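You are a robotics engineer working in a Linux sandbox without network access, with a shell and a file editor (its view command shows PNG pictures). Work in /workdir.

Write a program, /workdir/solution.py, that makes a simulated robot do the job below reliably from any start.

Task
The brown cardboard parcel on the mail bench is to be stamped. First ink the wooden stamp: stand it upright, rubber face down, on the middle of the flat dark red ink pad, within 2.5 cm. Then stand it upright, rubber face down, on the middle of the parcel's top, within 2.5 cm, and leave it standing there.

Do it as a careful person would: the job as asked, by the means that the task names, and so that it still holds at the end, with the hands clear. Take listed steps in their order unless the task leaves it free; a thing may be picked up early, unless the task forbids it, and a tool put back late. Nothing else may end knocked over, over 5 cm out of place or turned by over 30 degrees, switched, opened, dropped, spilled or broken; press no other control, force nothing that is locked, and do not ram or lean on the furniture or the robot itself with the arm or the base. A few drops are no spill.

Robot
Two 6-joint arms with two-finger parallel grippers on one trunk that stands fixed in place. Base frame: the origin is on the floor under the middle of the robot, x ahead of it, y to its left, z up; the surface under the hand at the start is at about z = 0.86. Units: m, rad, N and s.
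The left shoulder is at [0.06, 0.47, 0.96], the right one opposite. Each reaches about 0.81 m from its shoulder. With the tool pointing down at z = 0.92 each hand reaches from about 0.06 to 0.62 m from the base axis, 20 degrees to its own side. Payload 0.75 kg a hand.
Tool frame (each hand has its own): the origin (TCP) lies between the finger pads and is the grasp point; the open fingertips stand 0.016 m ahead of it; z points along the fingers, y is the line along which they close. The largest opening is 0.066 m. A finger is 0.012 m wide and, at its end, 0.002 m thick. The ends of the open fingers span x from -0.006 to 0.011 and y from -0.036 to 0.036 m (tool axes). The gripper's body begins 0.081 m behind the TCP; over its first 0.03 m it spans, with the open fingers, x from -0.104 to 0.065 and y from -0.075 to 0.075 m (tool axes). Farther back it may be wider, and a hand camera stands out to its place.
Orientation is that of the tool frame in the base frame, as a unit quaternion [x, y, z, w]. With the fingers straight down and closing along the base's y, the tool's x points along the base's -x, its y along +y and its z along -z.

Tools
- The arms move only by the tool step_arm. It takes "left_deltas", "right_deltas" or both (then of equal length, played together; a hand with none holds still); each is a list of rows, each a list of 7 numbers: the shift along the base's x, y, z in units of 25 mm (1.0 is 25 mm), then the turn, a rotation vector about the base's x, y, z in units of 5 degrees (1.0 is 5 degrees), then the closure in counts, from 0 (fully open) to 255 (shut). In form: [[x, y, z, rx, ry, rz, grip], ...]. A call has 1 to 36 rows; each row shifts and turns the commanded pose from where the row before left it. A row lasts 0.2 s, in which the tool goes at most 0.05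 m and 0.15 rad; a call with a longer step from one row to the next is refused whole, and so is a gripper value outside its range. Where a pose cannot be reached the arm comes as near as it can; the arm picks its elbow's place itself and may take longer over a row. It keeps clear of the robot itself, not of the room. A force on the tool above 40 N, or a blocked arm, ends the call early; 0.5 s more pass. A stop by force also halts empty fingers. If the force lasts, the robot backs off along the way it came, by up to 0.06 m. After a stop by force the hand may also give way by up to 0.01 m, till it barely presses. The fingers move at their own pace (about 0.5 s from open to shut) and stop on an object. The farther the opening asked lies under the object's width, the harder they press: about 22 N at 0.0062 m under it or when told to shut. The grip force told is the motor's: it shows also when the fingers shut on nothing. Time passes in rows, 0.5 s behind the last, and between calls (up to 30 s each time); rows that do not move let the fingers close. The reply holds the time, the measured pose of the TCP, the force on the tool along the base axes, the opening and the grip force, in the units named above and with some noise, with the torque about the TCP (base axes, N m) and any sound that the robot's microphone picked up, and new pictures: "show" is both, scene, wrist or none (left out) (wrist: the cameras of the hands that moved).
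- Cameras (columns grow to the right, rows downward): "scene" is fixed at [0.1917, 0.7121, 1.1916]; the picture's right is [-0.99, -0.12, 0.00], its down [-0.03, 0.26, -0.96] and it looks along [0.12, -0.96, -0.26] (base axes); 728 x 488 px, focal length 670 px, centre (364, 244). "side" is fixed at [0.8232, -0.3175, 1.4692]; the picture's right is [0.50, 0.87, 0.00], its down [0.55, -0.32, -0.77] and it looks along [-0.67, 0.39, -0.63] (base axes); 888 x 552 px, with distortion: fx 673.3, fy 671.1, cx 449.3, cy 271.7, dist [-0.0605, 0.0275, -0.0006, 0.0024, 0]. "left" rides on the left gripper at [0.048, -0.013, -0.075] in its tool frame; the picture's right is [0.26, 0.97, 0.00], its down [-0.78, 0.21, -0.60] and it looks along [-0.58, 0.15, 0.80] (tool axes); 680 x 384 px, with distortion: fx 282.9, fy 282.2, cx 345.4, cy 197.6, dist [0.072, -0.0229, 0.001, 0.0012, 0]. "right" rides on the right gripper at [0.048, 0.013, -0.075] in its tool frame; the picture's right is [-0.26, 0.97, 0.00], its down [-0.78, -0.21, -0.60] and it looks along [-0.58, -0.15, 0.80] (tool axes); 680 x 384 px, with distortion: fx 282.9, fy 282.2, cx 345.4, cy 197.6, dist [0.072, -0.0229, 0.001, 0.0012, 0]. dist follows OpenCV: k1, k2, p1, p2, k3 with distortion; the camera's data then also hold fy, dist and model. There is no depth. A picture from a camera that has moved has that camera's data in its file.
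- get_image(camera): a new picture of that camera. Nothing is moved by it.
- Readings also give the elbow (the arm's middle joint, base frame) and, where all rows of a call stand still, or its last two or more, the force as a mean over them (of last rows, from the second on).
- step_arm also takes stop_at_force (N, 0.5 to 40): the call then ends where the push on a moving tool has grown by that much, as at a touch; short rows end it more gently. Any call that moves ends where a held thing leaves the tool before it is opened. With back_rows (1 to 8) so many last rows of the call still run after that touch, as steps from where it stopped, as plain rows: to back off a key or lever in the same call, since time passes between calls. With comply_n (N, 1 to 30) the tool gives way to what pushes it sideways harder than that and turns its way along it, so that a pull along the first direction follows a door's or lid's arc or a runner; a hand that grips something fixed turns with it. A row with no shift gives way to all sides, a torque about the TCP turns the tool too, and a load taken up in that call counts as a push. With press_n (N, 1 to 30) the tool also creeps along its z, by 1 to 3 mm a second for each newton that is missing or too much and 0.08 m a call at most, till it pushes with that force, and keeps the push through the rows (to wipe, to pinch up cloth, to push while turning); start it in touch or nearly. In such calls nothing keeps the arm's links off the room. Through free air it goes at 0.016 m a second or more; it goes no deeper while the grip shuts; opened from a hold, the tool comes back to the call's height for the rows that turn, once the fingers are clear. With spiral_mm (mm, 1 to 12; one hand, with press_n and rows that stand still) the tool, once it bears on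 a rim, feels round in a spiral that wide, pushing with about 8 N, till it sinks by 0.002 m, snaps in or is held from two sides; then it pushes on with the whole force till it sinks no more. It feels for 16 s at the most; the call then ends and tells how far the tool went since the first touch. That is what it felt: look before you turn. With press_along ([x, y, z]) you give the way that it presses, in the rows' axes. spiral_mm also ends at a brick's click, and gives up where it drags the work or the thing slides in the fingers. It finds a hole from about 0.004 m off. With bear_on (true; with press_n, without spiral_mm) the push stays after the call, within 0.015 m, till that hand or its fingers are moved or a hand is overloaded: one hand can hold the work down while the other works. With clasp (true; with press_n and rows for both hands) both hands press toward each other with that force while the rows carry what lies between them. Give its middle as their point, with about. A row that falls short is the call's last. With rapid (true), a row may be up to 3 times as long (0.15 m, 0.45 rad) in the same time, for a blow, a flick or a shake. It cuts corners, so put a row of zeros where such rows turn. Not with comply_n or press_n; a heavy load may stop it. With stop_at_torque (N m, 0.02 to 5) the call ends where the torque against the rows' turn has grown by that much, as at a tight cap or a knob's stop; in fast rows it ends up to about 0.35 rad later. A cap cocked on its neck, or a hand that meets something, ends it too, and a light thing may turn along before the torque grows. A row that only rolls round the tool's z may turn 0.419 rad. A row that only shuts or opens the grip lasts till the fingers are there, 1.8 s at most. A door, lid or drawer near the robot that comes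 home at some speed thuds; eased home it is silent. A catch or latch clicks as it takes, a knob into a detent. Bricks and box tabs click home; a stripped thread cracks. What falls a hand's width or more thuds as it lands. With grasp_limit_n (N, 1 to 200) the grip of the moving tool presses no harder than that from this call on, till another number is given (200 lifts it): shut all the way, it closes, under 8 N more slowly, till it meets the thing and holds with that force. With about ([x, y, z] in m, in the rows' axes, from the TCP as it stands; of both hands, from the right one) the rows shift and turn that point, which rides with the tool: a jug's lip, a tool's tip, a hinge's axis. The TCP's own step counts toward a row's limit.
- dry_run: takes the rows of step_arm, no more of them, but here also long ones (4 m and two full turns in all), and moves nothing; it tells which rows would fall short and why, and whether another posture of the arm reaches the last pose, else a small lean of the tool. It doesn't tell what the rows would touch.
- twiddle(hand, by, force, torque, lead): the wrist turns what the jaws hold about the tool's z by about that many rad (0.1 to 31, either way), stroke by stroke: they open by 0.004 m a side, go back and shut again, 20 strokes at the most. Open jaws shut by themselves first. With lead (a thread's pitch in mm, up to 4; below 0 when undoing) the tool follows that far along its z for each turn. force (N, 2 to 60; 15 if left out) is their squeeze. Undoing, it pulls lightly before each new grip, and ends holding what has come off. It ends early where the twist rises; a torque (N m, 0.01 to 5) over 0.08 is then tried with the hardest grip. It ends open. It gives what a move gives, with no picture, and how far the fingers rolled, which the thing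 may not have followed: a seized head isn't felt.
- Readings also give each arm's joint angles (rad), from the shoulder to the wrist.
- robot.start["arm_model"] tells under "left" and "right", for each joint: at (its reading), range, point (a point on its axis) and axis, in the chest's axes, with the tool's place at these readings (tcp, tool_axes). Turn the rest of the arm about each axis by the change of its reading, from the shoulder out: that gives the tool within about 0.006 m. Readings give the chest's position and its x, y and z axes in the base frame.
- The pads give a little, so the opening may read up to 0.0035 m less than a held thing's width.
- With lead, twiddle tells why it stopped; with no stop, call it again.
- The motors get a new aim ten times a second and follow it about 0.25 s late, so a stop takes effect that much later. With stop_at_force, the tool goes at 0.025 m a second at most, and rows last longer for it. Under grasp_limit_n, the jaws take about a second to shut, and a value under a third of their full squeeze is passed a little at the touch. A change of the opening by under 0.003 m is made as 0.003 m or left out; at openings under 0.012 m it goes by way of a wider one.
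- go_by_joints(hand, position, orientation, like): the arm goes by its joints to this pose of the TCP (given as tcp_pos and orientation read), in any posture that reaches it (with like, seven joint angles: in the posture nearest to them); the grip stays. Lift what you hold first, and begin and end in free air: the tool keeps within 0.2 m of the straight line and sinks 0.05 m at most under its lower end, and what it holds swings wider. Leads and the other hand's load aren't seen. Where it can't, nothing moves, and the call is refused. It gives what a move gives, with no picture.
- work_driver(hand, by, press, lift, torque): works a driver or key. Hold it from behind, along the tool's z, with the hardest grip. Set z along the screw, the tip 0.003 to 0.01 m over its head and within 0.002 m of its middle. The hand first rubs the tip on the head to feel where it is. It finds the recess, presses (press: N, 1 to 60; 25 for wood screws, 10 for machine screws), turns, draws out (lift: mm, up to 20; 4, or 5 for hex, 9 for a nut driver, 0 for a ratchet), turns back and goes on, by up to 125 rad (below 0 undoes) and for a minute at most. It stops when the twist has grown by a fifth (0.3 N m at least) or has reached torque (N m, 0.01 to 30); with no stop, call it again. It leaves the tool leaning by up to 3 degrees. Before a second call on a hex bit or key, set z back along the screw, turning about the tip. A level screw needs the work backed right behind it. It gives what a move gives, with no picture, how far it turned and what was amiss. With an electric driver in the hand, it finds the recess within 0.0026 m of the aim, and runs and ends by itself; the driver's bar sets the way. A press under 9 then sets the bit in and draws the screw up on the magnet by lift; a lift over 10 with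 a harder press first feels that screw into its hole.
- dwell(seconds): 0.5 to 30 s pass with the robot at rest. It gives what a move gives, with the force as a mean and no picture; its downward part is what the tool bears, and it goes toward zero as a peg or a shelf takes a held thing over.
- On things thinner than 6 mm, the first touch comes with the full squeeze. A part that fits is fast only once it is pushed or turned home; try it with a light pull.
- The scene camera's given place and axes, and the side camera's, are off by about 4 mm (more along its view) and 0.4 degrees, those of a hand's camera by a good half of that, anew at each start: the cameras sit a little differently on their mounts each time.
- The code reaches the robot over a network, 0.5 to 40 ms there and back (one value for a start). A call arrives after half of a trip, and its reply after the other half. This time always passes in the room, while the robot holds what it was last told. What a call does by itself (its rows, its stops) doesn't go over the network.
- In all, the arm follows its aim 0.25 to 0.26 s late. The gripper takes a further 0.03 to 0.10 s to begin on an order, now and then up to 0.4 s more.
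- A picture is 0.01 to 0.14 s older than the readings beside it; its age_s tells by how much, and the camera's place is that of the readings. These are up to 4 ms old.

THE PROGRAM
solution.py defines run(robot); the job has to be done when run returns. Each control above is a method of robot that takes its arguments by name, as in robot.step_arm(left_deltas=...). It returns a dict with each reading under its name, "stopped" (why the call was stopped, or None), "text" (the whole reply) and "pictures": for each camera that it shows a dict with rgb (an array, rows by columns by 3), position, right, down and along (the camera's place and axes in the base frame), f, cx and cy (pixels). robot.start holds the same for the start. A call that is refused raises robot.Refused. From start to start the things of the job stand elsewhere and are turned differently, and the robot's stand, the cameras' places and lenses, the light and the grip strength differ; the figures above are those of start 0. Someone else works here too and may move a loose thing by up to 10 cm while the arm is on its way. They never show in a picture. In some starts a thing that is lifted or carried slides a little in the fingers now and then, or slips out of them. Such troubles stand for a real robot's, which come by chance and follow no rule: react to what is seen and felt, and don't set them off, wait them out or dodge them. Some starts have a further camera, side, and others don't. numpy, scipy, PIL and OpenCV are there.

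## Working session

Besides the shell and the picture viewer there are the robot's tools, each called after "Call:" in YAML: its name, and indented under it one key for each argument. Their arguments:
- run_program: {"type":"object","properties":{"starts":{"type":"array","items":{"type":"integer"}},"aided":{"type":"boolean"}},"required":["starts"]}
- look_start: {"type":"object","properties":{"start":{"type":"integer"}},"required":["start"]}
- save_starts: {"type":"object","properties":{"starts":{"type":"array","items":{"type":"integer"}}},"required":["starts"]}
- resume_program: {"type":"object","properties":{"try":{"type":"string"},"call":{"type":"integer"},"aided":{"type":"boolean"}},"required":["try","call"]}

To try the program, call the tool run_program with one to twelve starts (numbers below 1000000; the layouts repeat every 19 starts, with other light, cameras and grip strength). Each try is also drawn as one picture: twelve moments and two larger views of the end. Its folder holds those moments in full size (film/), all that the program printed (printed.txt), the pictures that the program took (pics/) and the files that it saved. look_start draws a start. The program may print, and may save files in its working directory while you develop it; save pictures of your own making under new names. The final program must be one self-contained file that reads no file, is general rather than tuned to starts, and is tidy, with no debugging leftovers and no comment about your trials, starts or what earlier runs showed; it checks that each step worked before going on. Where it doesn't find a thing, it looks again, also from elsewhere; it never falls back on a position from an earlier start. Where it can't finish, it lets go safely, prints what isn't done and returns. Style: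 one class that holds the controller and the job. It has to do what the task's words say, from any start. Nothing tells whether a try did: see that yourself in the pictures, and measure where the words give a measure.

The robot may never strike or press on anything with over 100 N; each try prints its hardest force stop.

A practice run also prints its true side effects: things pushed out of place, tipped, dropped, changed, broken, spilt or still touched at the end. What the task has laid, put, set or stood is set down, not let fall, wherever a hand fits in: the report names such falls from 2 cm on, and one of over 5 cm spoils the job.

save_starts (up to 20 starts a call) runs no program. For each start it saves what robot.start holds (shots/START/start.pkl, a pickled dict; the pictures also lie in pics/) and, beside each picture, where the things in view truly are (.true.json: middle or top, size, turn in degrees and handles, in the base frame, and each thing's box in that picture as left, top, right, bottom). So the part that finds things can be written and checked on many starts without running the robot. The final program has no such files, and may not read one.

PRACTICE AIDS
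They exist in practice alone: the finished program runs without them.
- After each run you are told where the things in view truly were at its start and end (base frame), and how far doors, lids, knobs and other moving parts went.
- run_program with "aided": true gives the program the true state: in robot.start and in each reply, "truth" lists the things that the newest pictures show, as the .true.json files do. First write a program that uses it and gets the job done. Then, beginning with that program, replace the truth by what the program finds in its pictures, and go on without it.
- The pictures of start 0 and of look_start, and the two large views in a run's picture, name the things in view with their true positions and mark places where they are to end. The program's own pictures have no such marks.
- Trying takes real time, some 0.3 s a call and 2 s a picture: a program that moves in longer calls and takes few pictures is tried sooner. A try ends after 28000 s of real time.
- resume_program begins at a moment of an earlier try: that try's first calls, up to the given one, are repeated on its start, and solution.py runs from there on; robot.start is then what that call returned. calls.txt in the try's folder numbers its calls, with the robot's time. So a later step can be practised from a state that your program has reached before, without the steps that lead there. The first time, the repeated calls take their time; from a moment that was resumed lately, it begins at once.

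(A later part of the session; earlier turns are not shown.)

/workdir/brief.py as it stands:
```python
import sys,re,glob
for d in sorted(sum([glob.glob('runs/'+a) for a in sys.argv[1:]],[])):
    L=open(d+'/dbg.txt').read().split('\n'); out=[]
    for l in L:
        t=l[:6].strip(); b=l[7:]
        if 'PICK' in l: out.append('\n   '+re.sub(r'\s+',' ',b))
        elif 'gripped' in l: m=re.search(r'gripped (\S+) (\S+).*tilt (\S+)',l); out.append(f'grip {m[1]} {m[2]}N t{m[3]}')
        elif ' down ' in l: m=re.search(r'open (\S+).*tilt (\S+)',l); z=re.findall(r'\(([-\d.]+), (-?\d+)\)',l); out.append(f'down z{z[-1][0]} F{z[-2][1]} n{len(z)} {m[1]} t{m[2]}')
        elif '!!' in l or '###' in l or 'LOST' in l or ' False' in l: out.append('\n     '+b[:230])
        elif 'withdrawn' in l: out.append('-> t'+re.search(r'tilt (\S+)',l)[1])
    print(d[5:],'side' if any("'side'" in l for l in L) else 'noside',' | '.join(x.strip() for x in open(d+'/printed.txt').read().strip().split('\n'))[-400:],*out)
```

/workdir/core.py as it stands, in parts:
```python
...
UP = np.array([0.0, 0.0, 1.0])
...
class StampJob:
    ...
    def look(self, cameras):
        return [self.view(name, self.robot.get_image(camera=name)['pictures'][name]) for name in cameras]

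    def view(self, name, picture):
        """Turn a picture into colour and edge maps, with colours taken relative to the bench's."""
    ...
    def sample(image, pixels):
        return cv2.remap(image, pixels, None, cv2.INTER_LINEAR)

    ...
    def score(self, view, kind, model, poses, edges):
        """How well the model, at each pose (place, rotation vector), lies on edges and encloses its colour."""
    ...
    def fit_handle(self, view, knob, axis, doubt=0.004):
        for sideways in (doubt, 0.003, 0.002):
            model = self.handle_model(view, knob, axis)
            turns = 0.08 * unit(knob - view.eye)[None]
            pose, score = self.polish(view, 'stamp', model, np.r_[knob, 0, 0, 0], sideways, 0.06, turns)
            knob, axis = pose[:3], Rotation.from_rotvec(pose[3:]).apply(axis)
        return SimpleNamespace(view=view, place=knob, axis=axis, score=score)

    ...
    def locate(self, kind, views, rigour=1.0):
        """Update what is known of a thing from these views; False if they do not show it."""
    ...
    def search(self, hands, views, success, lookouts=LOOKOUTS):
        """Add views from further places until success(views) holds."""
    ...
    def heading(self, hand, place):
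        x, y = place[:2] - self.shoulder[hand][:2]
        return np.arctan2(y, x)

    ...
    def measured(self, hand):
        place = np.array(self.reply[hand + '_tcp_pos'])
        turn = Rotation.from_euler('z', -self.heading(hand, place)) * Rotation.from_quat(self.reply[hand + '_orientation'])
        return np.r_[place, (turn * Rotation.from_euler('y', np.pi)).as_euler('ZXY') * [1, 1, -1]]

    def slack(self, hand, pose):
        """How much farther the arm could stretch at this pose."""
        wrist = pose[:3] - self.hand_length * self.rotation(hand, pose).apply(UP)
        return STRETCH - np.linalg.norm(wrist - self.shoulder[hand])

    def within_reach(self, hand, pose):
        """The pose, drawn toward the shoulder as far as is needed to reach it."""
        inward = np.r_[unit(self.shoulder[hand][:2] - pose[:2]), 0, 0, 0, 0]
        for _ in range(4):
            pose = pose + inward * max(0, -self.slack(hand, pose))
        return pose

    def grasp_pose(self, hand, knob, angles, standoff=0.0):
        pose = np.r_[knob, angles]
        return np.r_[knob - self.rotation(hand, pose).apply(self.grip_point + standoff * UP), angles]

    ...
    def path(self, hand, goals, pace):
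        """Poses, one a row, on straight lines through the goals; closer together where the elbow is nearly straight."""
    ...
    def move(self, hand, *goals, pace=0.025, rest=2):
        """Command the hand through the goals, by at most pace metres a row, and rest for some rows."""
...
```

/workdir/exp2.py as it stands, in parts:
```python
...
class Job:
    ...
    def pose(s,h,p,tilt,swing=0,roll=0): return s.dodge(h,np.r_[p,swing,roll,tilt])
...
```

Call:
run_program:
  starts: [60,66,56,28,50]
  aided: true

```text
start 60: the program ran to its end; ended at 424 s after 293 calls; force stops 0; side effects: none; picture: runs/020_start60/film.png
truly, at the start (base frame, m): paid stamp middle [0.479, -0.062, 0.896], turned -90.0 degrees; ink pad middle [0.364, 0.151, 0.866], turned 135.0 degrees; parcel middle [0.395, -0.243, 0.895], turned -106.0 degrees; plastic card middle [0.515, 0.16, 0.861], turned -90.0 degrees; dog tracker middle [0.58, 0.06, 0.87], turned -10.0 degrees; nickel coin middle [0.509, 0.27, 0.861], turned 123.0 degrees; colored pencil middle [0.52, -0.4, 0.864], turned -90.0 degrees; plastic card middle [0.59, 0.16, 0.861], turned -91.0 degrees; letter middle [0.63, -0.23, 0.861], turned -88.0 degrees; colored pencil middle [0.56, -0.4, 0.864], turned -90.0 degrees; dime coin middle [0.51, 0.326, 0.861], turned 68.0 degrees; phone middle [0.63, -0.03, 0.865], turned -82.0 degrees; quarter coin middle [0.512, 0.359, 0.861], turned -90.0 degrees; pencil sharpener crank middle [0.57, -0.51, 0.952], turned to 0.0 degrees (shut 0.0, open 360.0); penny coin middle [0.577, 0.326, 0.861], turned 119.0 degrees
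truly, at the end (base frame, m): paid stamp middle [0.4, -0.244, 0.966], turned 43.0 degrees; ink pad middle [0.364, 0.15, 0.866], turned 135.0 degrees; parcel middle [0.401, -0.243, 0.895], turned -107.0 degrees; quarter coin middle [0.512, 0.359, 0.861], turned -90.0 degrees; dime coin middle [0.51, 0.326, 0.861], turned 68.0 degrees; quarter coin middle [0.516, 0.406, 0.861], turned 67.0 degrees; nickel coin middle [0.509, 0.27, 0.861], turned 123.0 degrees; colored pencil middle [0.52, -0.4, 0.864], turned -90.0 degrees; pencil sharpener crank middle [0.57, -0.51, 0.952], turned to 0.0 degrees (shut 0.0, open 360.0); alkaline battery middle [0.527, 0.524, 0.867], turned -101.0 degrees; colored pencil middle [0.56, -0.4, 0.864], turned -90.0 degrees; quarter coin middle [0.574, 0.364, 0.861], turned 1.0 degrees; penny coin middle [0.577, 0.408, 0.861], turned 45.0 degrees; penny coin middle [0.577, 0.326, 0.861], turned 119.0 degrees; gadget drawer middle [0.386, -0.315, 0.735], slid to 0.0 (shut 0.0, open 0.336); plastic card middle [0.515, 0.16, 0.861], turned -90.0 degrees
truly, parts that move: pencil sharpener crank turns from 0 (shut) to 360 (open) degrees: 0 at the start, 0 to 0 on the way, 0 at the end; label drawer slides from 0 (shut) to 336 (open) mm: 0 at the start, 0 to 0 on the way, 0 at the end; weather radio crank turns from 0 (shut) to 360 (open) degrees: 0 at the start, 0 to 0 on the way, 0 at the end; weather radio switch slides from 0 (shut) to 32 (open) mm: 0 at the start, 0 to 0 on the way, 0 at the end; stationery drawer slides from 0 (shut) to 336 (open) mm: 0 at the start, 0 to 0 on the way, 0 at the end; gadget drawer slides from 0 (shut) to 336 (open) mm: 0 at the start, 0 to 0 on the way, 0 at the end
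pad true offset [-1, -1] t 80.0
Setback: the stamp slipped out of the fingers
pad true offset [2, 1] t 334.1
parcel true offset [-1, -1] t 408.9
Done: the inked stamp stands on the middle of the parcel.

start 66: the program ran to its end; ended at 296 s after 177 calls; force stops 0; side effects: none; picture: runs/020_start66/film.png
truly, at the start (base frame, m): paid stamp middle [0.495, 0.007, 0.896], turned -90.0 degrees; ink pad middle [0.301, 0.187, 0.866], turned -158.0 degrees; parcel middle [0.398, -0.136, 0.895], turned -172.0 degrees; plastic card middle [0.515, 0.26, 0.861], turned -90.0 degrees; dog tracker middle [0.58, 0.16, 0.87], turned -10.0 degrees; nickel coin middle [0.509, 0.37, 0.861], turned 123.0 degrees; stationery drawer middle [0.386, 0.195, 0.735], slid to 0.0 (shut 0.0, open 0.336); plastic card middle [0.59, 0.26, 0.861], turned -91.0 degrees; phone middle [0.63, 0.07, 0.865], turned -82.0 degrees; colored pencil middle [0.52, -0.3, 0.864], turned -90.0 degrees; quarter coin middle [0.512, 0.459, 0.861], turned -90.0 degrees; colored pencil middle [0.56, -0.3, 0.864], turned -90.0 degrees; letter middle [0.63, -0.13, 0.861], turned -88.0 degrees; quarter coin middle [0.516, 0.506, 0.861], turned 67.0 degrees; quarter coin middle [0.574, 0.464, 0.861], turned 1.0 degrees
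truly, at the end (base frame, m): paid stamp middle [0.382, -0.192, 0.966], turned 47.0 degrees; ink pad middle [0.301, 0.187, 0.866], turned -158.0 degrees; parcel middle [0.383, -0.193, 0.895], turned -171.0 degrees; pencil sharpener crank middle [0.57, -0.41, 0.952], turned to 0.0 degrees (shut 0.0, open 360.0); nickel coin middle [0.509, 0.37, 0.861], turned 123.0 degrees; quarter coin middle [0.512, 0.459, 0.861], turned -90.0 degrees; colored pencil middle [0.52, -0.3, 0.864], turned -90.0 degrees; plastic card middle [0.515, 0.26, 0.861], turned -90.0 degrees; quarter coin middle [0.516, 0.506, 0.861], turned 67.0 degrees; colored pencil middle [0.56, -0.3, 0.864], turned -90.0 degrees; quarter coin middle [0.574, 0.464, 0.861], turned 1.0 degrees; plastic card middle [0.59, 0.26, 0.861], turned -91.0 degrees; gadget drawer middle [0.386, -0.215, 0.735], slid to 0.0 (shut 0.0, open 0.336); stationery drawer middle [0.386, 0.195, 0.735], slid to 0.0 (shut 0.0, open 0.336); alkaline battery middle [0.527, 0.624, 0.867], turned -101.0 degrees
truly, parts that move: stationery drawer slides from 0 (shut) to 336 (open) mm: 0 at the start, 0 to 0 on the way, 0 at the end; pencil sharpener crank turns from 0 (shut) to 360 (open) degrees: 0 at the start, 0 to 0 on the way, 0 at the end; weather radio crank turns from 0 (shut) to 360 (open) degrees: 0 at the start, 0 to 0 on the way, 0 at the end; weather radio switch slides from 0 (shut) to 32 (open) mm: 0 at the start, 0 to 0 on the way, 0 at the end; gadget drawer slides from 0 (shut) to 336 (open) mm: 0 at the start, 0 to 0 on the way, 0 at the end
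Setback: the stamp slipped out of the fingers
pad true offset [4, 1] t 207.8
parcel true offset [-1, 1] t 280.3
Done: the inked stamp stands on the middle of the parcel.

start 56: the program ran to its end; ended at 530 s after 312 calls; force stops 0; side effects: none; picture: runs/020_start56/film.png
truly, at the start (base frame, m): paid stamp middle [0.366, -0.011, 0.896], turned -90.0 degrees; ink pad middle [0.417, 0.267, 0.866], turned -47.0 degrees; parcel middle [0.399, -0.189, 0.895], turned -123.0 degrees; colored pencil middle [0.52, -0.25, 0.864], turned -90.0 degrees; plastic card middle [0.515, 0.31, 0.861], turned -90.0 degrees; dog tracker middle [0.58, 0.21, 0.87], turned -10.0 degrees; colored pencil middle [0.56, -0.25, 0.864], turned -90.0 degrees; pencil sharpener crank middle [0.57, -0.36, 0.952], turned to 0.0 degrees (shut 0.0, open 360.0); plastic card middle [0.59, 0.31, 0.861], turned -91.0 degrees; nickel coin middle [0.509, 0.42, 0.861], turned 123.0 degrees; phone middle [0.63, 0.12, 0.865], turned -82.0 degrees; letter middle [0.63, -0.08, 0.861], turned -88.0 degrees; dime coin middle [0.51, 0.476, 0.861], turned 68.0 degrees
truly, at the end (base frame, m): paid stamp middle [0.398, -0.189, 0.966], turned 23.0 degrees; ink pad middle [0.418, 0.269, 0.866], turned -47.0 degrees; parcel middle [0.399, -0.189, 0.895], turned -123.0 degrees; pencil sharpener crank middle [0.57, -0.36, 0.952], turned to 0.0 degrees (shut 0.0, open 360.0); nickel coin middle [0.509, 0.42, 0.861], turned 123.0 degrees; plastic card middle [0.515, 0.31, 0.861], turned -90.0 degrees; dime coin middle [0.51, 0.476, 0.861], turned 68.0 degrees; quarter coin middle [0.512, 0.509, 0.861], turned -90.0 degrees; colored pencil middle [0.52, -0.25, 0.864], turned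 -90.0 degrees; quarter coin middle [0.516, 0.556, 0.861], turned 67.0 degrees; colored pencil middle [0.56, -0.25, 0.864], turned -90.0 degrees; penny coin middle [0.577, 0.476, 0.861], turned 119.0 degrees; plastic card middle [0.59, 0.31, 0.861], turned -91.0 degrees; quarter coin middle [0.574, 0.514, 0.861], turned 1.0 degrees; dog tracker middle [0.58, 0.21, 0.87], turned -10.0 degrees
truly, parts that move: pencil sharpener crank turns from 0 (shut) to 360 (open) degrees: 0 at the start, 0 to 0 on the way, 0 at the end; weather radio crank turns from 0 (shut) to 360 (open) degrees: 0 at the start, 0 to 0 on the way, 0 at the end; gadget drawer slides from 0 (shut) to 336 (open) mm: 0 at the start, 0 to 0 on the way, 0 at the end; stationery drawer slides from 0 (shut) to 336 (open) mm: 0 at the start, 0 to 0 on the way, 0 at the end; coin counter clear button slides from 0 (shut) to 2 (open) mm: -0 at the start, -0 to -0 on the way, -0 at the end; weather radio switch slides from 0 (shut) to 32 (open) mm: 0 at the start, 0 to 0 on the way, 0 at the end
Setback: the stamp slipped out of the fingers
pad true offset [3, -3] t 233.8
Setback: the left arm was stopped in row 6 (left hand): the held thing left the tool; the commanded pose is now the measured one
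pad true offset [4, -5] t 435.8
parcel true offset [-1, 0] t 509.1
Done: the inked stamp stands on the middle of the parcel.

start 28: the program ran to its end; ended at 336 s after 199 calls; force stops 2, the hardest at 40 N; side effects: none; picture: runs/020_start28/film.png
truly, at the start (base frame, m): paid stamp middle [0.495, 0.007, 0.896], turned -90.0 degrees; ink pad middle [0.301, 0.187, 0.866], turned -158.0 degrees; parcel middle [0.398, -0.136, 0.895], turned -172.0 degrees; plastic card middle [0.515, 0.26, 0.861], turned -90.0 degrees; stationery drawer middle [0.386, 0.195, 0.735], slid to 0.0 (shut 0.0, open 0.336); dog tracker middle [0.58, 0.16, 0.87], turned -10.0 degrees; colored pencil middle [0.52, -0.3, 0.864], turned -90.0 degrees; gadget drawer middle [0.386, -0.215, 0.735], slid to 0.0 (shut 0.0, open 0.336); plastic card middle [0.59, 0.26, 0.861], turned -91.0 degrees; phone middle [0.63, 0.07, 0.865], turned -82.0 degrees; colored pencil middle [0.56, -0.3, 0.864], turned -90.0 degrees; letter middle [0.63, -0.13, 0.861], turned -88.0 degrees
truly, at the end (base frame, m): paid stamp middle [0.393, -0.148, 0.966], turned 48.0 degrees; ink pad middle [0.301, 0.186, 0.866], turned -158.0 degrees; parcel middle [0.397, -0.153, 0.895], turned -177.0 degrees; pencil sharpener crank middle [0.57, -0.41, 0.952], turned to 0.0 degrees (shut 0.0, open 360.0); colored pencil middle [0.52, -0.3, 0.864], turned -90.0 degrees; plastic card middle [0.515, 0.26, 0.861], turned -90.0 degrees; colored pencil middle [0.56, -0.3, 0.864], turned -90.0 degrees; plastic card middle [0.59, 0.26, 0.861], turned -91.0 degrees; gadget drawer middle [0.386, -0.215, 0.735], slid to 0.0 (shut 0.0, open 0.336); stationery drawer middle [0.386, 0.195,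 0.735], slid to 0.0 (shut 0.0, open 0.336)
truly, parts that move: stationery drawer slides from 0 (shut) to 336 (open) mm: 0 at the start, 0 to 0 on the way, 0 at the end; gadget drawer slides from 0 (shut) to 336 (open) mm: 0 at the start, 0 to 0 on the way, 0 at the end; pencil sharpener crank turns from 0 (shut) to 360 (open) degrees: 0 at the start, 0 to 0 on the way, 0 at the end; weather radio crank turns from 0 (shut) to 360 (open) degrees: 0 at the start, 0 to 0 on the way, 0 at the end; weather radio switch slides from 0 (shut) to 32 (open) mm: 0 at the start, 0 to 0 on the way, 0 at the end
Setback: the stamp slipped out of the fingers
pad true offset [1, -3] t 245.2
parcel true offset [-4, 5] t 319.6
Done: the inked stamp stands on the middle of the parcel.

start 50: the program ran to its end; ended at 406 s after 271 calls; force stops 6, the hardest at 40 N; side effects: none; picture: runs/020_start50/film.png
truly, at the start (base frame, m): paid stamp middle [0.452, 0.016, 0.896], turned -90.0 degrees; ink pad middle [0.409, 0.236, 0.866], turned -9.0 degrees; parcel middle [0.39, -0.226, 0.895], turned -1.0 degrees; plastic card middle [0.515, 0.26, 0.861], turned -90.0 degrees; dog tracker middle [0.58, 0.16, 0.87], turned -10.0 degrees; colored pencil middle [0.52, -0.3, 0.864], turned -90.0 degrees; nickel coin middle [0.509, 0.37, 0.861], turned 123.0 degrees; plastic card middle [0.59, 0.26, 0.861], turned -91.0 degrees; colored pencil middle [0.56, -0.3, 0.864], turned -90.0 degrees; dime coin middle [0.51, 0.426, 0.861], turned 68.0 degrees; phone middle [0.63, 0.07, 0.865], turned -82.0 degrees; letter middle [0.63, -0.13, 0.861], turned -88.0 degrees; pencil sharpener crank middle [0.57, -0.41, 0.952], turned to 0.0 degrees (shut 0.0, open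 360.0); quarter coin middle [0.512, 0.459, 0.861], turned -90.0 degrees
truly, at the end (base frame, m): paid stamp middle [0.389, -0.222, 0.966], turned 15.0 degrees; ink pad middle [0.409, 0.224, 0.866], turned -10.0 degrees; parcel middle [0.39, -0.226, 0.895], turned -1.0 degrees; pencil sharpener crank middle [0.57, -0.41, 0.952], turned to 0.0 degrees (shut 0.0, open 360.0); nickel coin middle [0.509, 0.37, 0.861], turned 123.0 degrees; dime coin middle [0.51, 0.426, 0.861], turned 68.0 degrees; colored pencil middle [0.52, -0.3, 0.864], turned -90.0 degrees; quarter coin middle [0.512, 0.459, 0.861], turned -90.0 degrees; plastic card middle [0.515, 0.26, 0.861], turned -90.0 degrees; quarter coin middle [0.516, 0.506, 0.861], turned 67.0 degrees; colored pencil middle [0.56, -0.3, 0.864], turned -90.0 degrees; penny coin middle [0.577, 0.426, 0.861], turned 119.0 degrees; quarter coin middle [0.574, 0.464, 0.861], turned 1.0 degrees; gadget drawer middle [0.386, -0.215, 0.735], slid to 0.0 (shut 0.0, open 0.336); plastic card middle [0.59, 0.26, 0.861], turned -91.0 degrees; penny coin middle [0.577, 0.508, 0.861], turned 45.0 degrees
truly, parts that move: pencil sharpener crank turns from 0 (shut) to 360 (open) degrees: 0 at the start, 0 to 0 on the way, 0 at the end; weather radio crank turns from 0 (shut) to 360 (open) degrees: 0 at the start, 0 to 0 on the way, 0 at the end; weather radio switch slides from 0 (shut) to 32 (open) mm: 0 at the start, 0 to 0 on the way, 0 at the end; coin counter clear button slides from 0 (shut) to 2 (open) mm: -0 at the start, -0 to -0 on the way, -0 at the end; coin counter count button slides from 0 (shut) to 2 (open) mm: -0 at the start, -0 to -0 on the way, -0 at the end; coin counter drawer slides from 0 (shut) to 70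 (open) mm: 0 at the start, 0 to 0 on the way, 0 at the end; battery tester test button slides from 0 (shut) to 2 (open) mm: -0 at the start, -0 to -0 on the way, -0 at the end; coin hopper floor turns from 0 (shut) to 75 (open) degrees: -0 at the start, -0 to -0 on the way, -0 at the end
pad true offset [-4, 6] t 81.2
Setback: the stamp slipped out of the fingers
pad true offset [3, 13] t 310.0
parcel true offset [-1, 4] t 390.5
Done: the inked stamp stands on the middle of the parcel.
```

```bash
cd /workdir && python brief.py '020_start66' '020_start56' '020_start60' | grep -v locate | cut -c1-190 | head -40; echo; grep -B12 "held thing left" runs/020_start56/dbg.txt | cut -c1-190 | grep -v "locate"; grep -B2 -A1 MOVED runs/020_start66/dbg.txt | cut -c1-150 | head -14
```

```text
020_start56 side Setback: the stamp slipped out of the fingers | pad true offset [3, -3] t 233.8 | Setback: the left arm was stopped in row 6 (left hand): the held thing left the tool; the c
     #0 ### MODE 2 
   #2 PICK left [0. 0. 8.] grip 0.0253 32.8N t1 
     #18 ### TESTDROP stamp [448, -1, 876] tilt 108 yaw 107.0 -> t108 
     #31 ### STANDUP axis [ 0.44 -0.76 -0.48] stamp [448, -1, 876] tilt 108 yaw 107.0 
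   #34 PICK right [-123. 0. -20.] grip 0.0115 33.1N t107 down z15.5 F14 n9 0.0113 t31 -> t0 
   #88 PICK left [0. 0. 8.] grip 0.0265 33.1N t1 down z-1.1 F14 n11 0.027 t2 -> t0 
   #142 PICK left [ 0. 0. 66.] grip 0.0258 30.8N t2 
     #154 !! ['stopped in row 6 (left hand): the held thing left the tool; the commanded pose is now the measured one'] -> t94 
     #166 ### STANDUP axis [ 0.96 -0.02 -0.28] stamp [511, 291, 876] tilt 94 yaw 105.0 
   #169 PICK left [ 37. 0. -24.] grip 0.0139 33.5N t94 down z2.4 F12 n13 0.014 t10 -> t0 
   #208 PICK left [0. 0. 8.] grip 0.0253 32.9N t1 down z-1.5 F13 n11 0.0253 t0 -> t0 
   #258 PICK left [ 0. 0. 66.] grip 0.0256 33.1N t0 down z0.4 F10 n11 0.0246 t3 -> t0
020_start60 noside pad true offset [-1, -1] t 80.0 | Setback: the stamp slipped out of the fingers | pad true offset [2, 1] t 334.1 | parcel true offset [-1, -1] t 408.9 | Done: the inked st
     #0 ### MODE 1 
   #2 PICK left [ 0. 0. 40.] grip 0.0246 33.4N t1 
   #63 PICK right [ 0. 0. 44.] grip 0.0248 32.4N t1 
     #88 !! ['heard: thud'] 
     #89 ### TESTDROP stamp [323, -181, 876] tilt 108 yaw 53.0 -> t108 
     #107 ### STANDUP axis [-0.52 -0.8  -0.3 ] stamp [323, -181, 876] tilt 108 yaw 53.0 
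   #110 PICK right [-169. 11. -32.] 
     #112 !! ['right hand out of reach, approached as far as the arm can: row 15 (row 15: joint 6 at its end (1 is at the shoulder); short by 0.017 m and 0.035 rad)'] 
     #115 !! ['right hand out of reach, approached as far as the arm can: row 4 (row 4: joint 6 at its end (1 is at the shoulder); short by 0.009 m and 0.052 rad)'] 
     #116 !! ['right hand out of reach, approached as far as the arm can: row 4 (row 4: joint 6 at its end (1 is at the shoulder); short by 0.01 m and 0.052 rad)'] 
     #117 !! ['right hand out of reach, approached as far as the arm can: row 2 (row 2: joint 6 at its end (1 is at the shoulder); short by 0.011 m and 0.052 rad)'] 
     #118 !! ['right hand out of reach, approached as far as the arm can: row 2 (row 2: joint 6 at its end (1 is at the shoulder); short by 0.011 m and 0.052 rad)'] 
     #119 !! ['right hand out of reach, approached as far as the arm can: row 2 (row 2: joint 6 at its end (1 is at the shoulder); short by 0.007 m and 0.035 rad)'] 
     #120 !! ['right hand out of reach, approached as far as the arm can: row 1 (row 1: joint 6 at its end (1 is at the shoulder); short by 0.004 m and 0.017 rad)'] 
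     #121 !! ['right hand out of reach, approached as far as the arm can: row 1 (row 1: joint 6 at its end (1 is at the shoulder); short by 0.004 m and 0.017 rad)'] 
     #123 !! ['right hand out of reach, approached as far as the arm can: row 2 (row 2: joint 6 at its end (1 is at the shoulder); short by 0.011 m and 0.017 rad)'] 
     #124 !! ['right hand out of reach, approached as far as the arm can: row 2 (row 2: joint 6 at its end (1 is at the shoulder); short by 0.01 m and 0.017 rad)'] 
     #125 !! ['right hand out of reach, approached as far as the arm can: row 2 (row 2: joint 6 at its end (1 is at the shoulder); short by 0.011 m and 0.017 rad)'] 
     #126 !! ['right hand out of reach, approached as far as the arm can: row 1 (row 1: joint 6 at its end (1 is at the shoulder); short by 0.009 m and 0.017 rad)'] 
     #127 !! ['right hand out of reach, approached as far as the arm can: row 1 (row 1: joint 6 at its end (1 is at the shoulder); short by 0.008 m and 0.035 rad)'] 
     #128 !! ['right hand out of reach, approached as far as the arm can: row 1 (row 1: joint 6 at its end (1 is at the shoulder); short by 0.007 m and 0.017 rad)'] 
     #129 !! ['right hand out of reach, approached as far as the arm can: row 1 (row 1: joint 6 at its end (1 is at the shoulder); short by 0.005 m and 0.035 rad)'] 
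     #131 !! ['right hand out of reach, approached as far as the arm can: row 3 (row 3: joint 6 at its end (1 is at the shoulder); short by 0.008 m and 0.017 rad)'] 
     #132 !! ['right hand out of reach, approached as far as the arm can: row 2 (row 2: joint 6 at its end (1 is at the shoulder); short by 0.008 m and 0.017 rad)'] 
     #133 !! ['right hand out of reach, approached as far as the arm can: row 2 (row 2: joint 6 at its end (1 is at the shoulder); short by 0.006 m and 0.017 rad)'] 
     #134 !! ['right hand out of reach, approached as far as the arm can: row 1 (row 1: joint 6 at its end (1 is at the shoulder); short by 0.004 m and 0.017 rad)'] 

 233.8 #142 SURVEY stamp [420, 264, 930] tilt 0 yaw 102.0
 233.8 #142   offset pad [2, -1, 0] true [3, -3, 0] guess [2, 1, 0] [('scene', 0.86), ('side', 0.65), ('left', 0.82), ('right', 0.88)] stamp [420, 264, 930] tilt 0 yaw 102.0
 233.8 #142   offset pad [2, -1, 0] true [3, -3, 0] guess [2, 1, 0] [('scene', 0.86), ('side', 0.65), ('left', 0.82), ('right', 0.88)] stamp [420, 264, 930] tilt 0 yaw 102.0
 233.8 #142 PICK left [ 0.  0. 66.]
 251.6 #145   knob left tool [-3.7  1.  87. ] moved [5, -1, 2] vs true [1, 3, 2] lag [0, 1, -1] sc 0.82
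 254.2 #147   knob left tool [ 3.2  8.5 54.6] moved [3, 8, -1] vs true [3, 11, 1] lag [0, 0, -1] sc 0.78
 256.9 #150   knob left tool [-1.5 -0.5 26.1] moved [0, 0, 1] vs true [3, 11, 2] lag [-4, 2, -9] sc 0.80
 258.8 #152   knob left tool [ 2.6 -1.  -2.7] moved [0, -1, 0] vs true [3, 10, 2] lag [-4, 2, -7] sc 0.75
 261.3 #153   gripped 0.0258 30.8 stamp [421, 264, 931] tilt 2 yaw 101.0
 263.5 #154 !! ['stopped in row 6 (left hand): the held thing left the tool; the commanded pose is now the measured one']
  63.3 #36   locate stamp True [371, -59, 874] err [-11, -34, -2] ev 0.37 [('right', 0.73)] None False
  63.3 #36 ### STANDUP axis [-0.34 -0.91 -0.24] stamp [382, -25, 876] tilt 108 yaw 73.0
  72.9 #38 ### MOVED parcel [0.398, -0.136, 0.895] [0.384, -0.191, 0.895] -172.0 -171.0
  75.8 #39   locate stamp True [374, -55, 874] err [-8, -30, -2] ev 0.32 [('right', 0.68)] None False
```

```bash
cd /workdir && awk '{ if (length($0)>120) print NR": "$0 }' core.py; python -m pyflakes core.py 2>&1 | head -5
```

```text
107:         lens = np.array([[picture['f'], 0, picture['cx']], [0, picture.get('fy', picture['f']), picture['cy']], [0, 0, 1]])
251:         tint, known = (cv2.blur(self.sample(image, pixels), window) for image in (view.colour[kind] * view.known, view.known))
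261:         rough = [self.score(view, kind, sparse, part, view.soft) for part in np.array_split(poses, len(poses) // 2000 + 1)]
268:             scores[(np.linalg.norm(poses[:, :3] - pose[:3], axis=1) < 0.02) & (abs(np.sin(poses[:, 5] - pose[5])) < 0.3)] = -9
403:         turn = Rotation.from_euler('z', -self.heading(hand, place)) * Rotation.from_quat(self.reply[hand + '_orientation'])
429:             line = np.array([self.within_reach(hand, pose) for pose in np.linspace(path[-1], self.within_reach(hand, goal), 40)])
432:             effort = np.max([np.linalg.norm(np.diff(line[:, :3], axis=0), axis=1) / pace, turn / 0.09, abs(np.diff(bend)) / 0.07], 0)
525:                 at_pick, at_put = (self.slack(hand, self.grasp_pose(hand, end + 0.02 * UP, angles)) for end in (knob, goal))
543:                     cost = (abs(tilt + 0.5) if raises else 2 + abs(tilt)) + 0.1 * abs(swing) + 3 * abs(swing - angles[0])
563:         fit = max((self.fit_handle(view, start, axis, 0.6 * doubt) for start in starts for axis in axes), key=lambda fit: fit.score)
619:             self.move(hand, np.r_[start[:2], height, swing, 0, 0], np.r_[over, angles[0], 0, 0], np.r_[over, angles], pace=0.02)
632:         if not self.search([spotter], self.look(self.fixed + [spotter]), lambda seen: self.locate(kind, seen), lookouts):
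823:             print('Not done: the stamp', 'does not stand on the parcel.' if self.inked else 'is not inked, and the parcel not stamped.')
python3.13: No module named pyflakes
```

```bash
cd /workdir && cp core.py core_v7.py && python - <<'E'
s=open('core.py').read()
def rep(a,b):
    global s
    assert s.count(a)==1,(s.count(a),a)
    s=s.replace(a,b)
rep("""        lens = np.array([[picture['f'], 0, picture['cx']], [0, picture.get('fy', picture['f']), picture['cy']], [0, 0, 1]])
""","""        fx, fy = picture['f'], picture.get('fy', picture['f'])
        lens = np.array([[fx, 0, picture['cx']], [0, fy, picture['cy']], [0, 0, 1]])
""")
rep("""        tint, known = (cv2.blur(self.sample(image, pixels), window) for image in (view.colour[kind] * view.known, view.known))
""","""        tint = cv2.blur(self.sample(view.colour[kind] * view.known, pixels), window)
        known = cv2.blur(self.sample(view.known, pixels), window)
""")
rep("""        rough = [self.score(view, kind, sparse, part, view.soft) for part in np.array_split(poses, len(poses) // 2000 + 1)]
""","""        parts = np.array_split(poses, len(poses) // 2000 + 1)
        rough = [self.score(view, kind, sparse, part, view.soft) for part in parts]
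""")
rep("""            scores[(np.linalg.norm(poses[:, :3] - pose[:3], axis=1) < 0.02) & (abs(np.sin(poses[:, 5] - pose[5])) < 0.3)] = -9
""","""            near = np.linalg.norm(poses[:, :3] - pose[:3], axis=1) < 0.02
            scores[near & (abs(np.sin(poses[:, 5] - pose[5])) < 0.3)] = -9
""")
rep("""        place = np.array(self.reply[hand + '_tcp_pos'])
        turn = Rotation.from_euler('z', -self.heading(hand, place)) * Rotation.from_quat(self.reply[hand + '_orientation'])
""","""        place, tool = np.array(self.reply[hand + '_tcp_pos']), Rotation.from_quat(self.reply[hand + '_orientation'])
        turn = Rotation.from_euler('z', -self.heading(hand, place)) * tool
""")
rep("""            line = np.array([self.within_reach(hand, pose) for pose in np.linspace(path[-1], self.within_reach(hand, goal), 40)])
""","""            line = np.linspace(path[-1], self.within_reach(hand, goal), 40)
            line = np.array([self.within_reach(hand, pose) for pose in line])
""")
rep("""            effort = np.max([np.linalg.norm(np.diff(line[:, :3], axis=0), axis=1) / pace, turn / 0.09, abs(np.diff(bend)) / 0.07], 0)
""","""            shift = np.linalg.norm(np.diff(line[:, :3], axis=0), axis=1)
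            effort = np.max([shift / pace, turn / 0.09, abs(np.diff(bend)) / 0.07], 0)
""")
rep("""                at_pick, at_put = (self.slack(hand, self.grasp_pose(hand, end + 0.02 * UP, angles)) for end in (knob, goal))
""","""                at_pick = self.slack(hand, self.grasp_pose(hand, knob + 0.02 * UP, angles))
                at_put = self.slack(hand, self.grasp_pose(hand, goal + 0.02 * UP, angles))
""")
rep("""                    cost = (abs(tilt + 0.5) if raises else 2 + abs(tilt)) + 0.1 * abs(swing) + 3 * abs(swing - angles[0])
                    cost += 4 * abs(roll) + 25 * max(0, 0.025 - slack) + 150 * max(0, 0.012 - clearance)
""","""                    cost = abs(tilt + 0.5) if raises else 2 + abs(tilt)
                    cost += 0.1 * abs(swing) + 3 * abs(swing - angles[0]) + 4 * abs(roll)
                    cost += 25 * max(0, 0.025 - slack) + 150 * max(0, 0.012 - clearance)
""")
rep("""        fit = max((self.fit_handle(view, start, axis, 0.6 * doubt) for start in starts for axis in axes), key=lambda fit: fit.score)
""","""        fits = [self.fit_handle(view, start, axis, 0.6 * doubt) for start in starts for axis in axes]
        fit = max(fits, key=lambda fit: fit.score)
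""")
rep("""            self.move(hand, np.r_[start[:2], height, swing, 0, 0], np.r_[over, angles[0], 0, 0], np.r_[over, angles], pace=0.02)
""","""            hanging = np.r_[start[:2], height, swing, 0, 0], np.r_[over, angles[0], 0, 0]
            self.move(hand, *hanging, np.r_[over, angles], pace=0.02)
""")
rep("""        if not self.search([spotter], self.look(self.fixed + [spotter]), lambda seen: self.locate(kind, seen), lookouts):
""","""        views = self.look(self.fixed + [spotter])
        if not self.search([spotter], views, lambda seen: self.locate(kind, seen), lookouts):
""")
rep("""        else:
            print('Not done: the stamp', 'does not stand on the parcel.' if self.inked else 'is not inked, and the parcel not stamped.')
""","""        elif self.inked:
            print('Not done: the inked stamp does not stand on the middle of the parcel.')
        else:
            print('Not done: the stamp is not inked, and the parcel is not stamped.')
""")
open('core.py','w').write(s)
E
cp core.py solution.py && python -c "import solution" && awk '{ if (length($0)>120) print NR }' solution.py; grep -n "#" solution.py | cut -c1-150; grep -n -i -E "open\(|pickle|truth|debug|trial|start [0-9]" solution.py | cut -c1-130; python -c "print([(s,s%19) for s in (209,211,212,214,217,219,220,222,223,225,227,240)])"
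```

```text
13:# The things, in metres. A box is its body and the patch on top of it (felt, tape).
17:HANDLE = ((0.018, 0.0071), (0.0406, 0.0071), (0.058, 0.0145), (0.072, 0.0117))  # height, radius
18:KNOB = 0.058  # height of the handle's widest ring, where a standing stamp is gripped
19:NECK = 0.033  # height at which a lying stamp is gripped
20:SLOPES = (0, -0.3)  # of the handle, when the stamp lies on the long or the short side of its block
24:# A fit counts as evidence by how far its score exceeds the first number; a find needs the second in sum.
27:# In the tool frame: where the handle is held, and points on one side of the open gripper.
33:OPEN, NARROW, SHUT = 0, 100, 255  # closures; a lying stamp is reached for with narrow fingers, which need less room
34:FINGER_TRAVEL = 0.033 / SHUT  # of each finger, per count
35:STRETCH = 0.601  # longest distance from shoulder to wrist that is commanded
36:SHORT = 0.012  # how far short of a box's middle the reach may end
39:BORNE = 16  # upward force in N that is more than the joints' friction, so the hand rests on something
40:TOLERANCE = 0.02  # accepted distance of the stamp from the middle of its target
95:        self.things = {}  # what was last seen of pad, parcel and stamp
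96:        self.origin = None  # where and how the stamp was last taken
97:        self.placed = None  # what the stamp was last set down on, if it has not been lifted since
100:    # Pictures
126:        view.hue = red - 0.7 * yellow  # tells the handle from its own shadow
128:        # The robot is dark grey; what it hides counts neither for nor against a fit.
138:        # Edges as the cosine and sine of twice their direction, scaled to the local contrast.
162:    # Fitting outlines. A model is points, their tangents, their faces' normals and whether they bound the body.
194:        # Seen from the foot's side, the stamp's block hides the root of the handle.
290:    # Putting views together
396:    # Arms
461:                # A stretched arm reads its own friction as a large level force; after such a stop it goes on.
514:    # Planning
564:    # Handling the stamp
787:    # The job
794:            self.inked = False  # a stamp that has fallen is inked afresh
226:            trials = self.rng.multivariate_normal(mean, cov, 150)
227:            scores = self.score(view, kind, model, pose + trials @ spread, view.soft if step < 3 else view.sharp)
228:            best = trials[np.argsort(0.005 * (trials ** 2).sum(1) - scores)[:20]]
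638:        The goal is in terms of this arm's readings, which are some way off the truth.
[(209, 0), (211, 2), (212, 3), (214, 5), (217, 8), (219, 10), (220, 11), (222, 13), (223, 14), (225, 16), (227, 18), (240, 12)]
```

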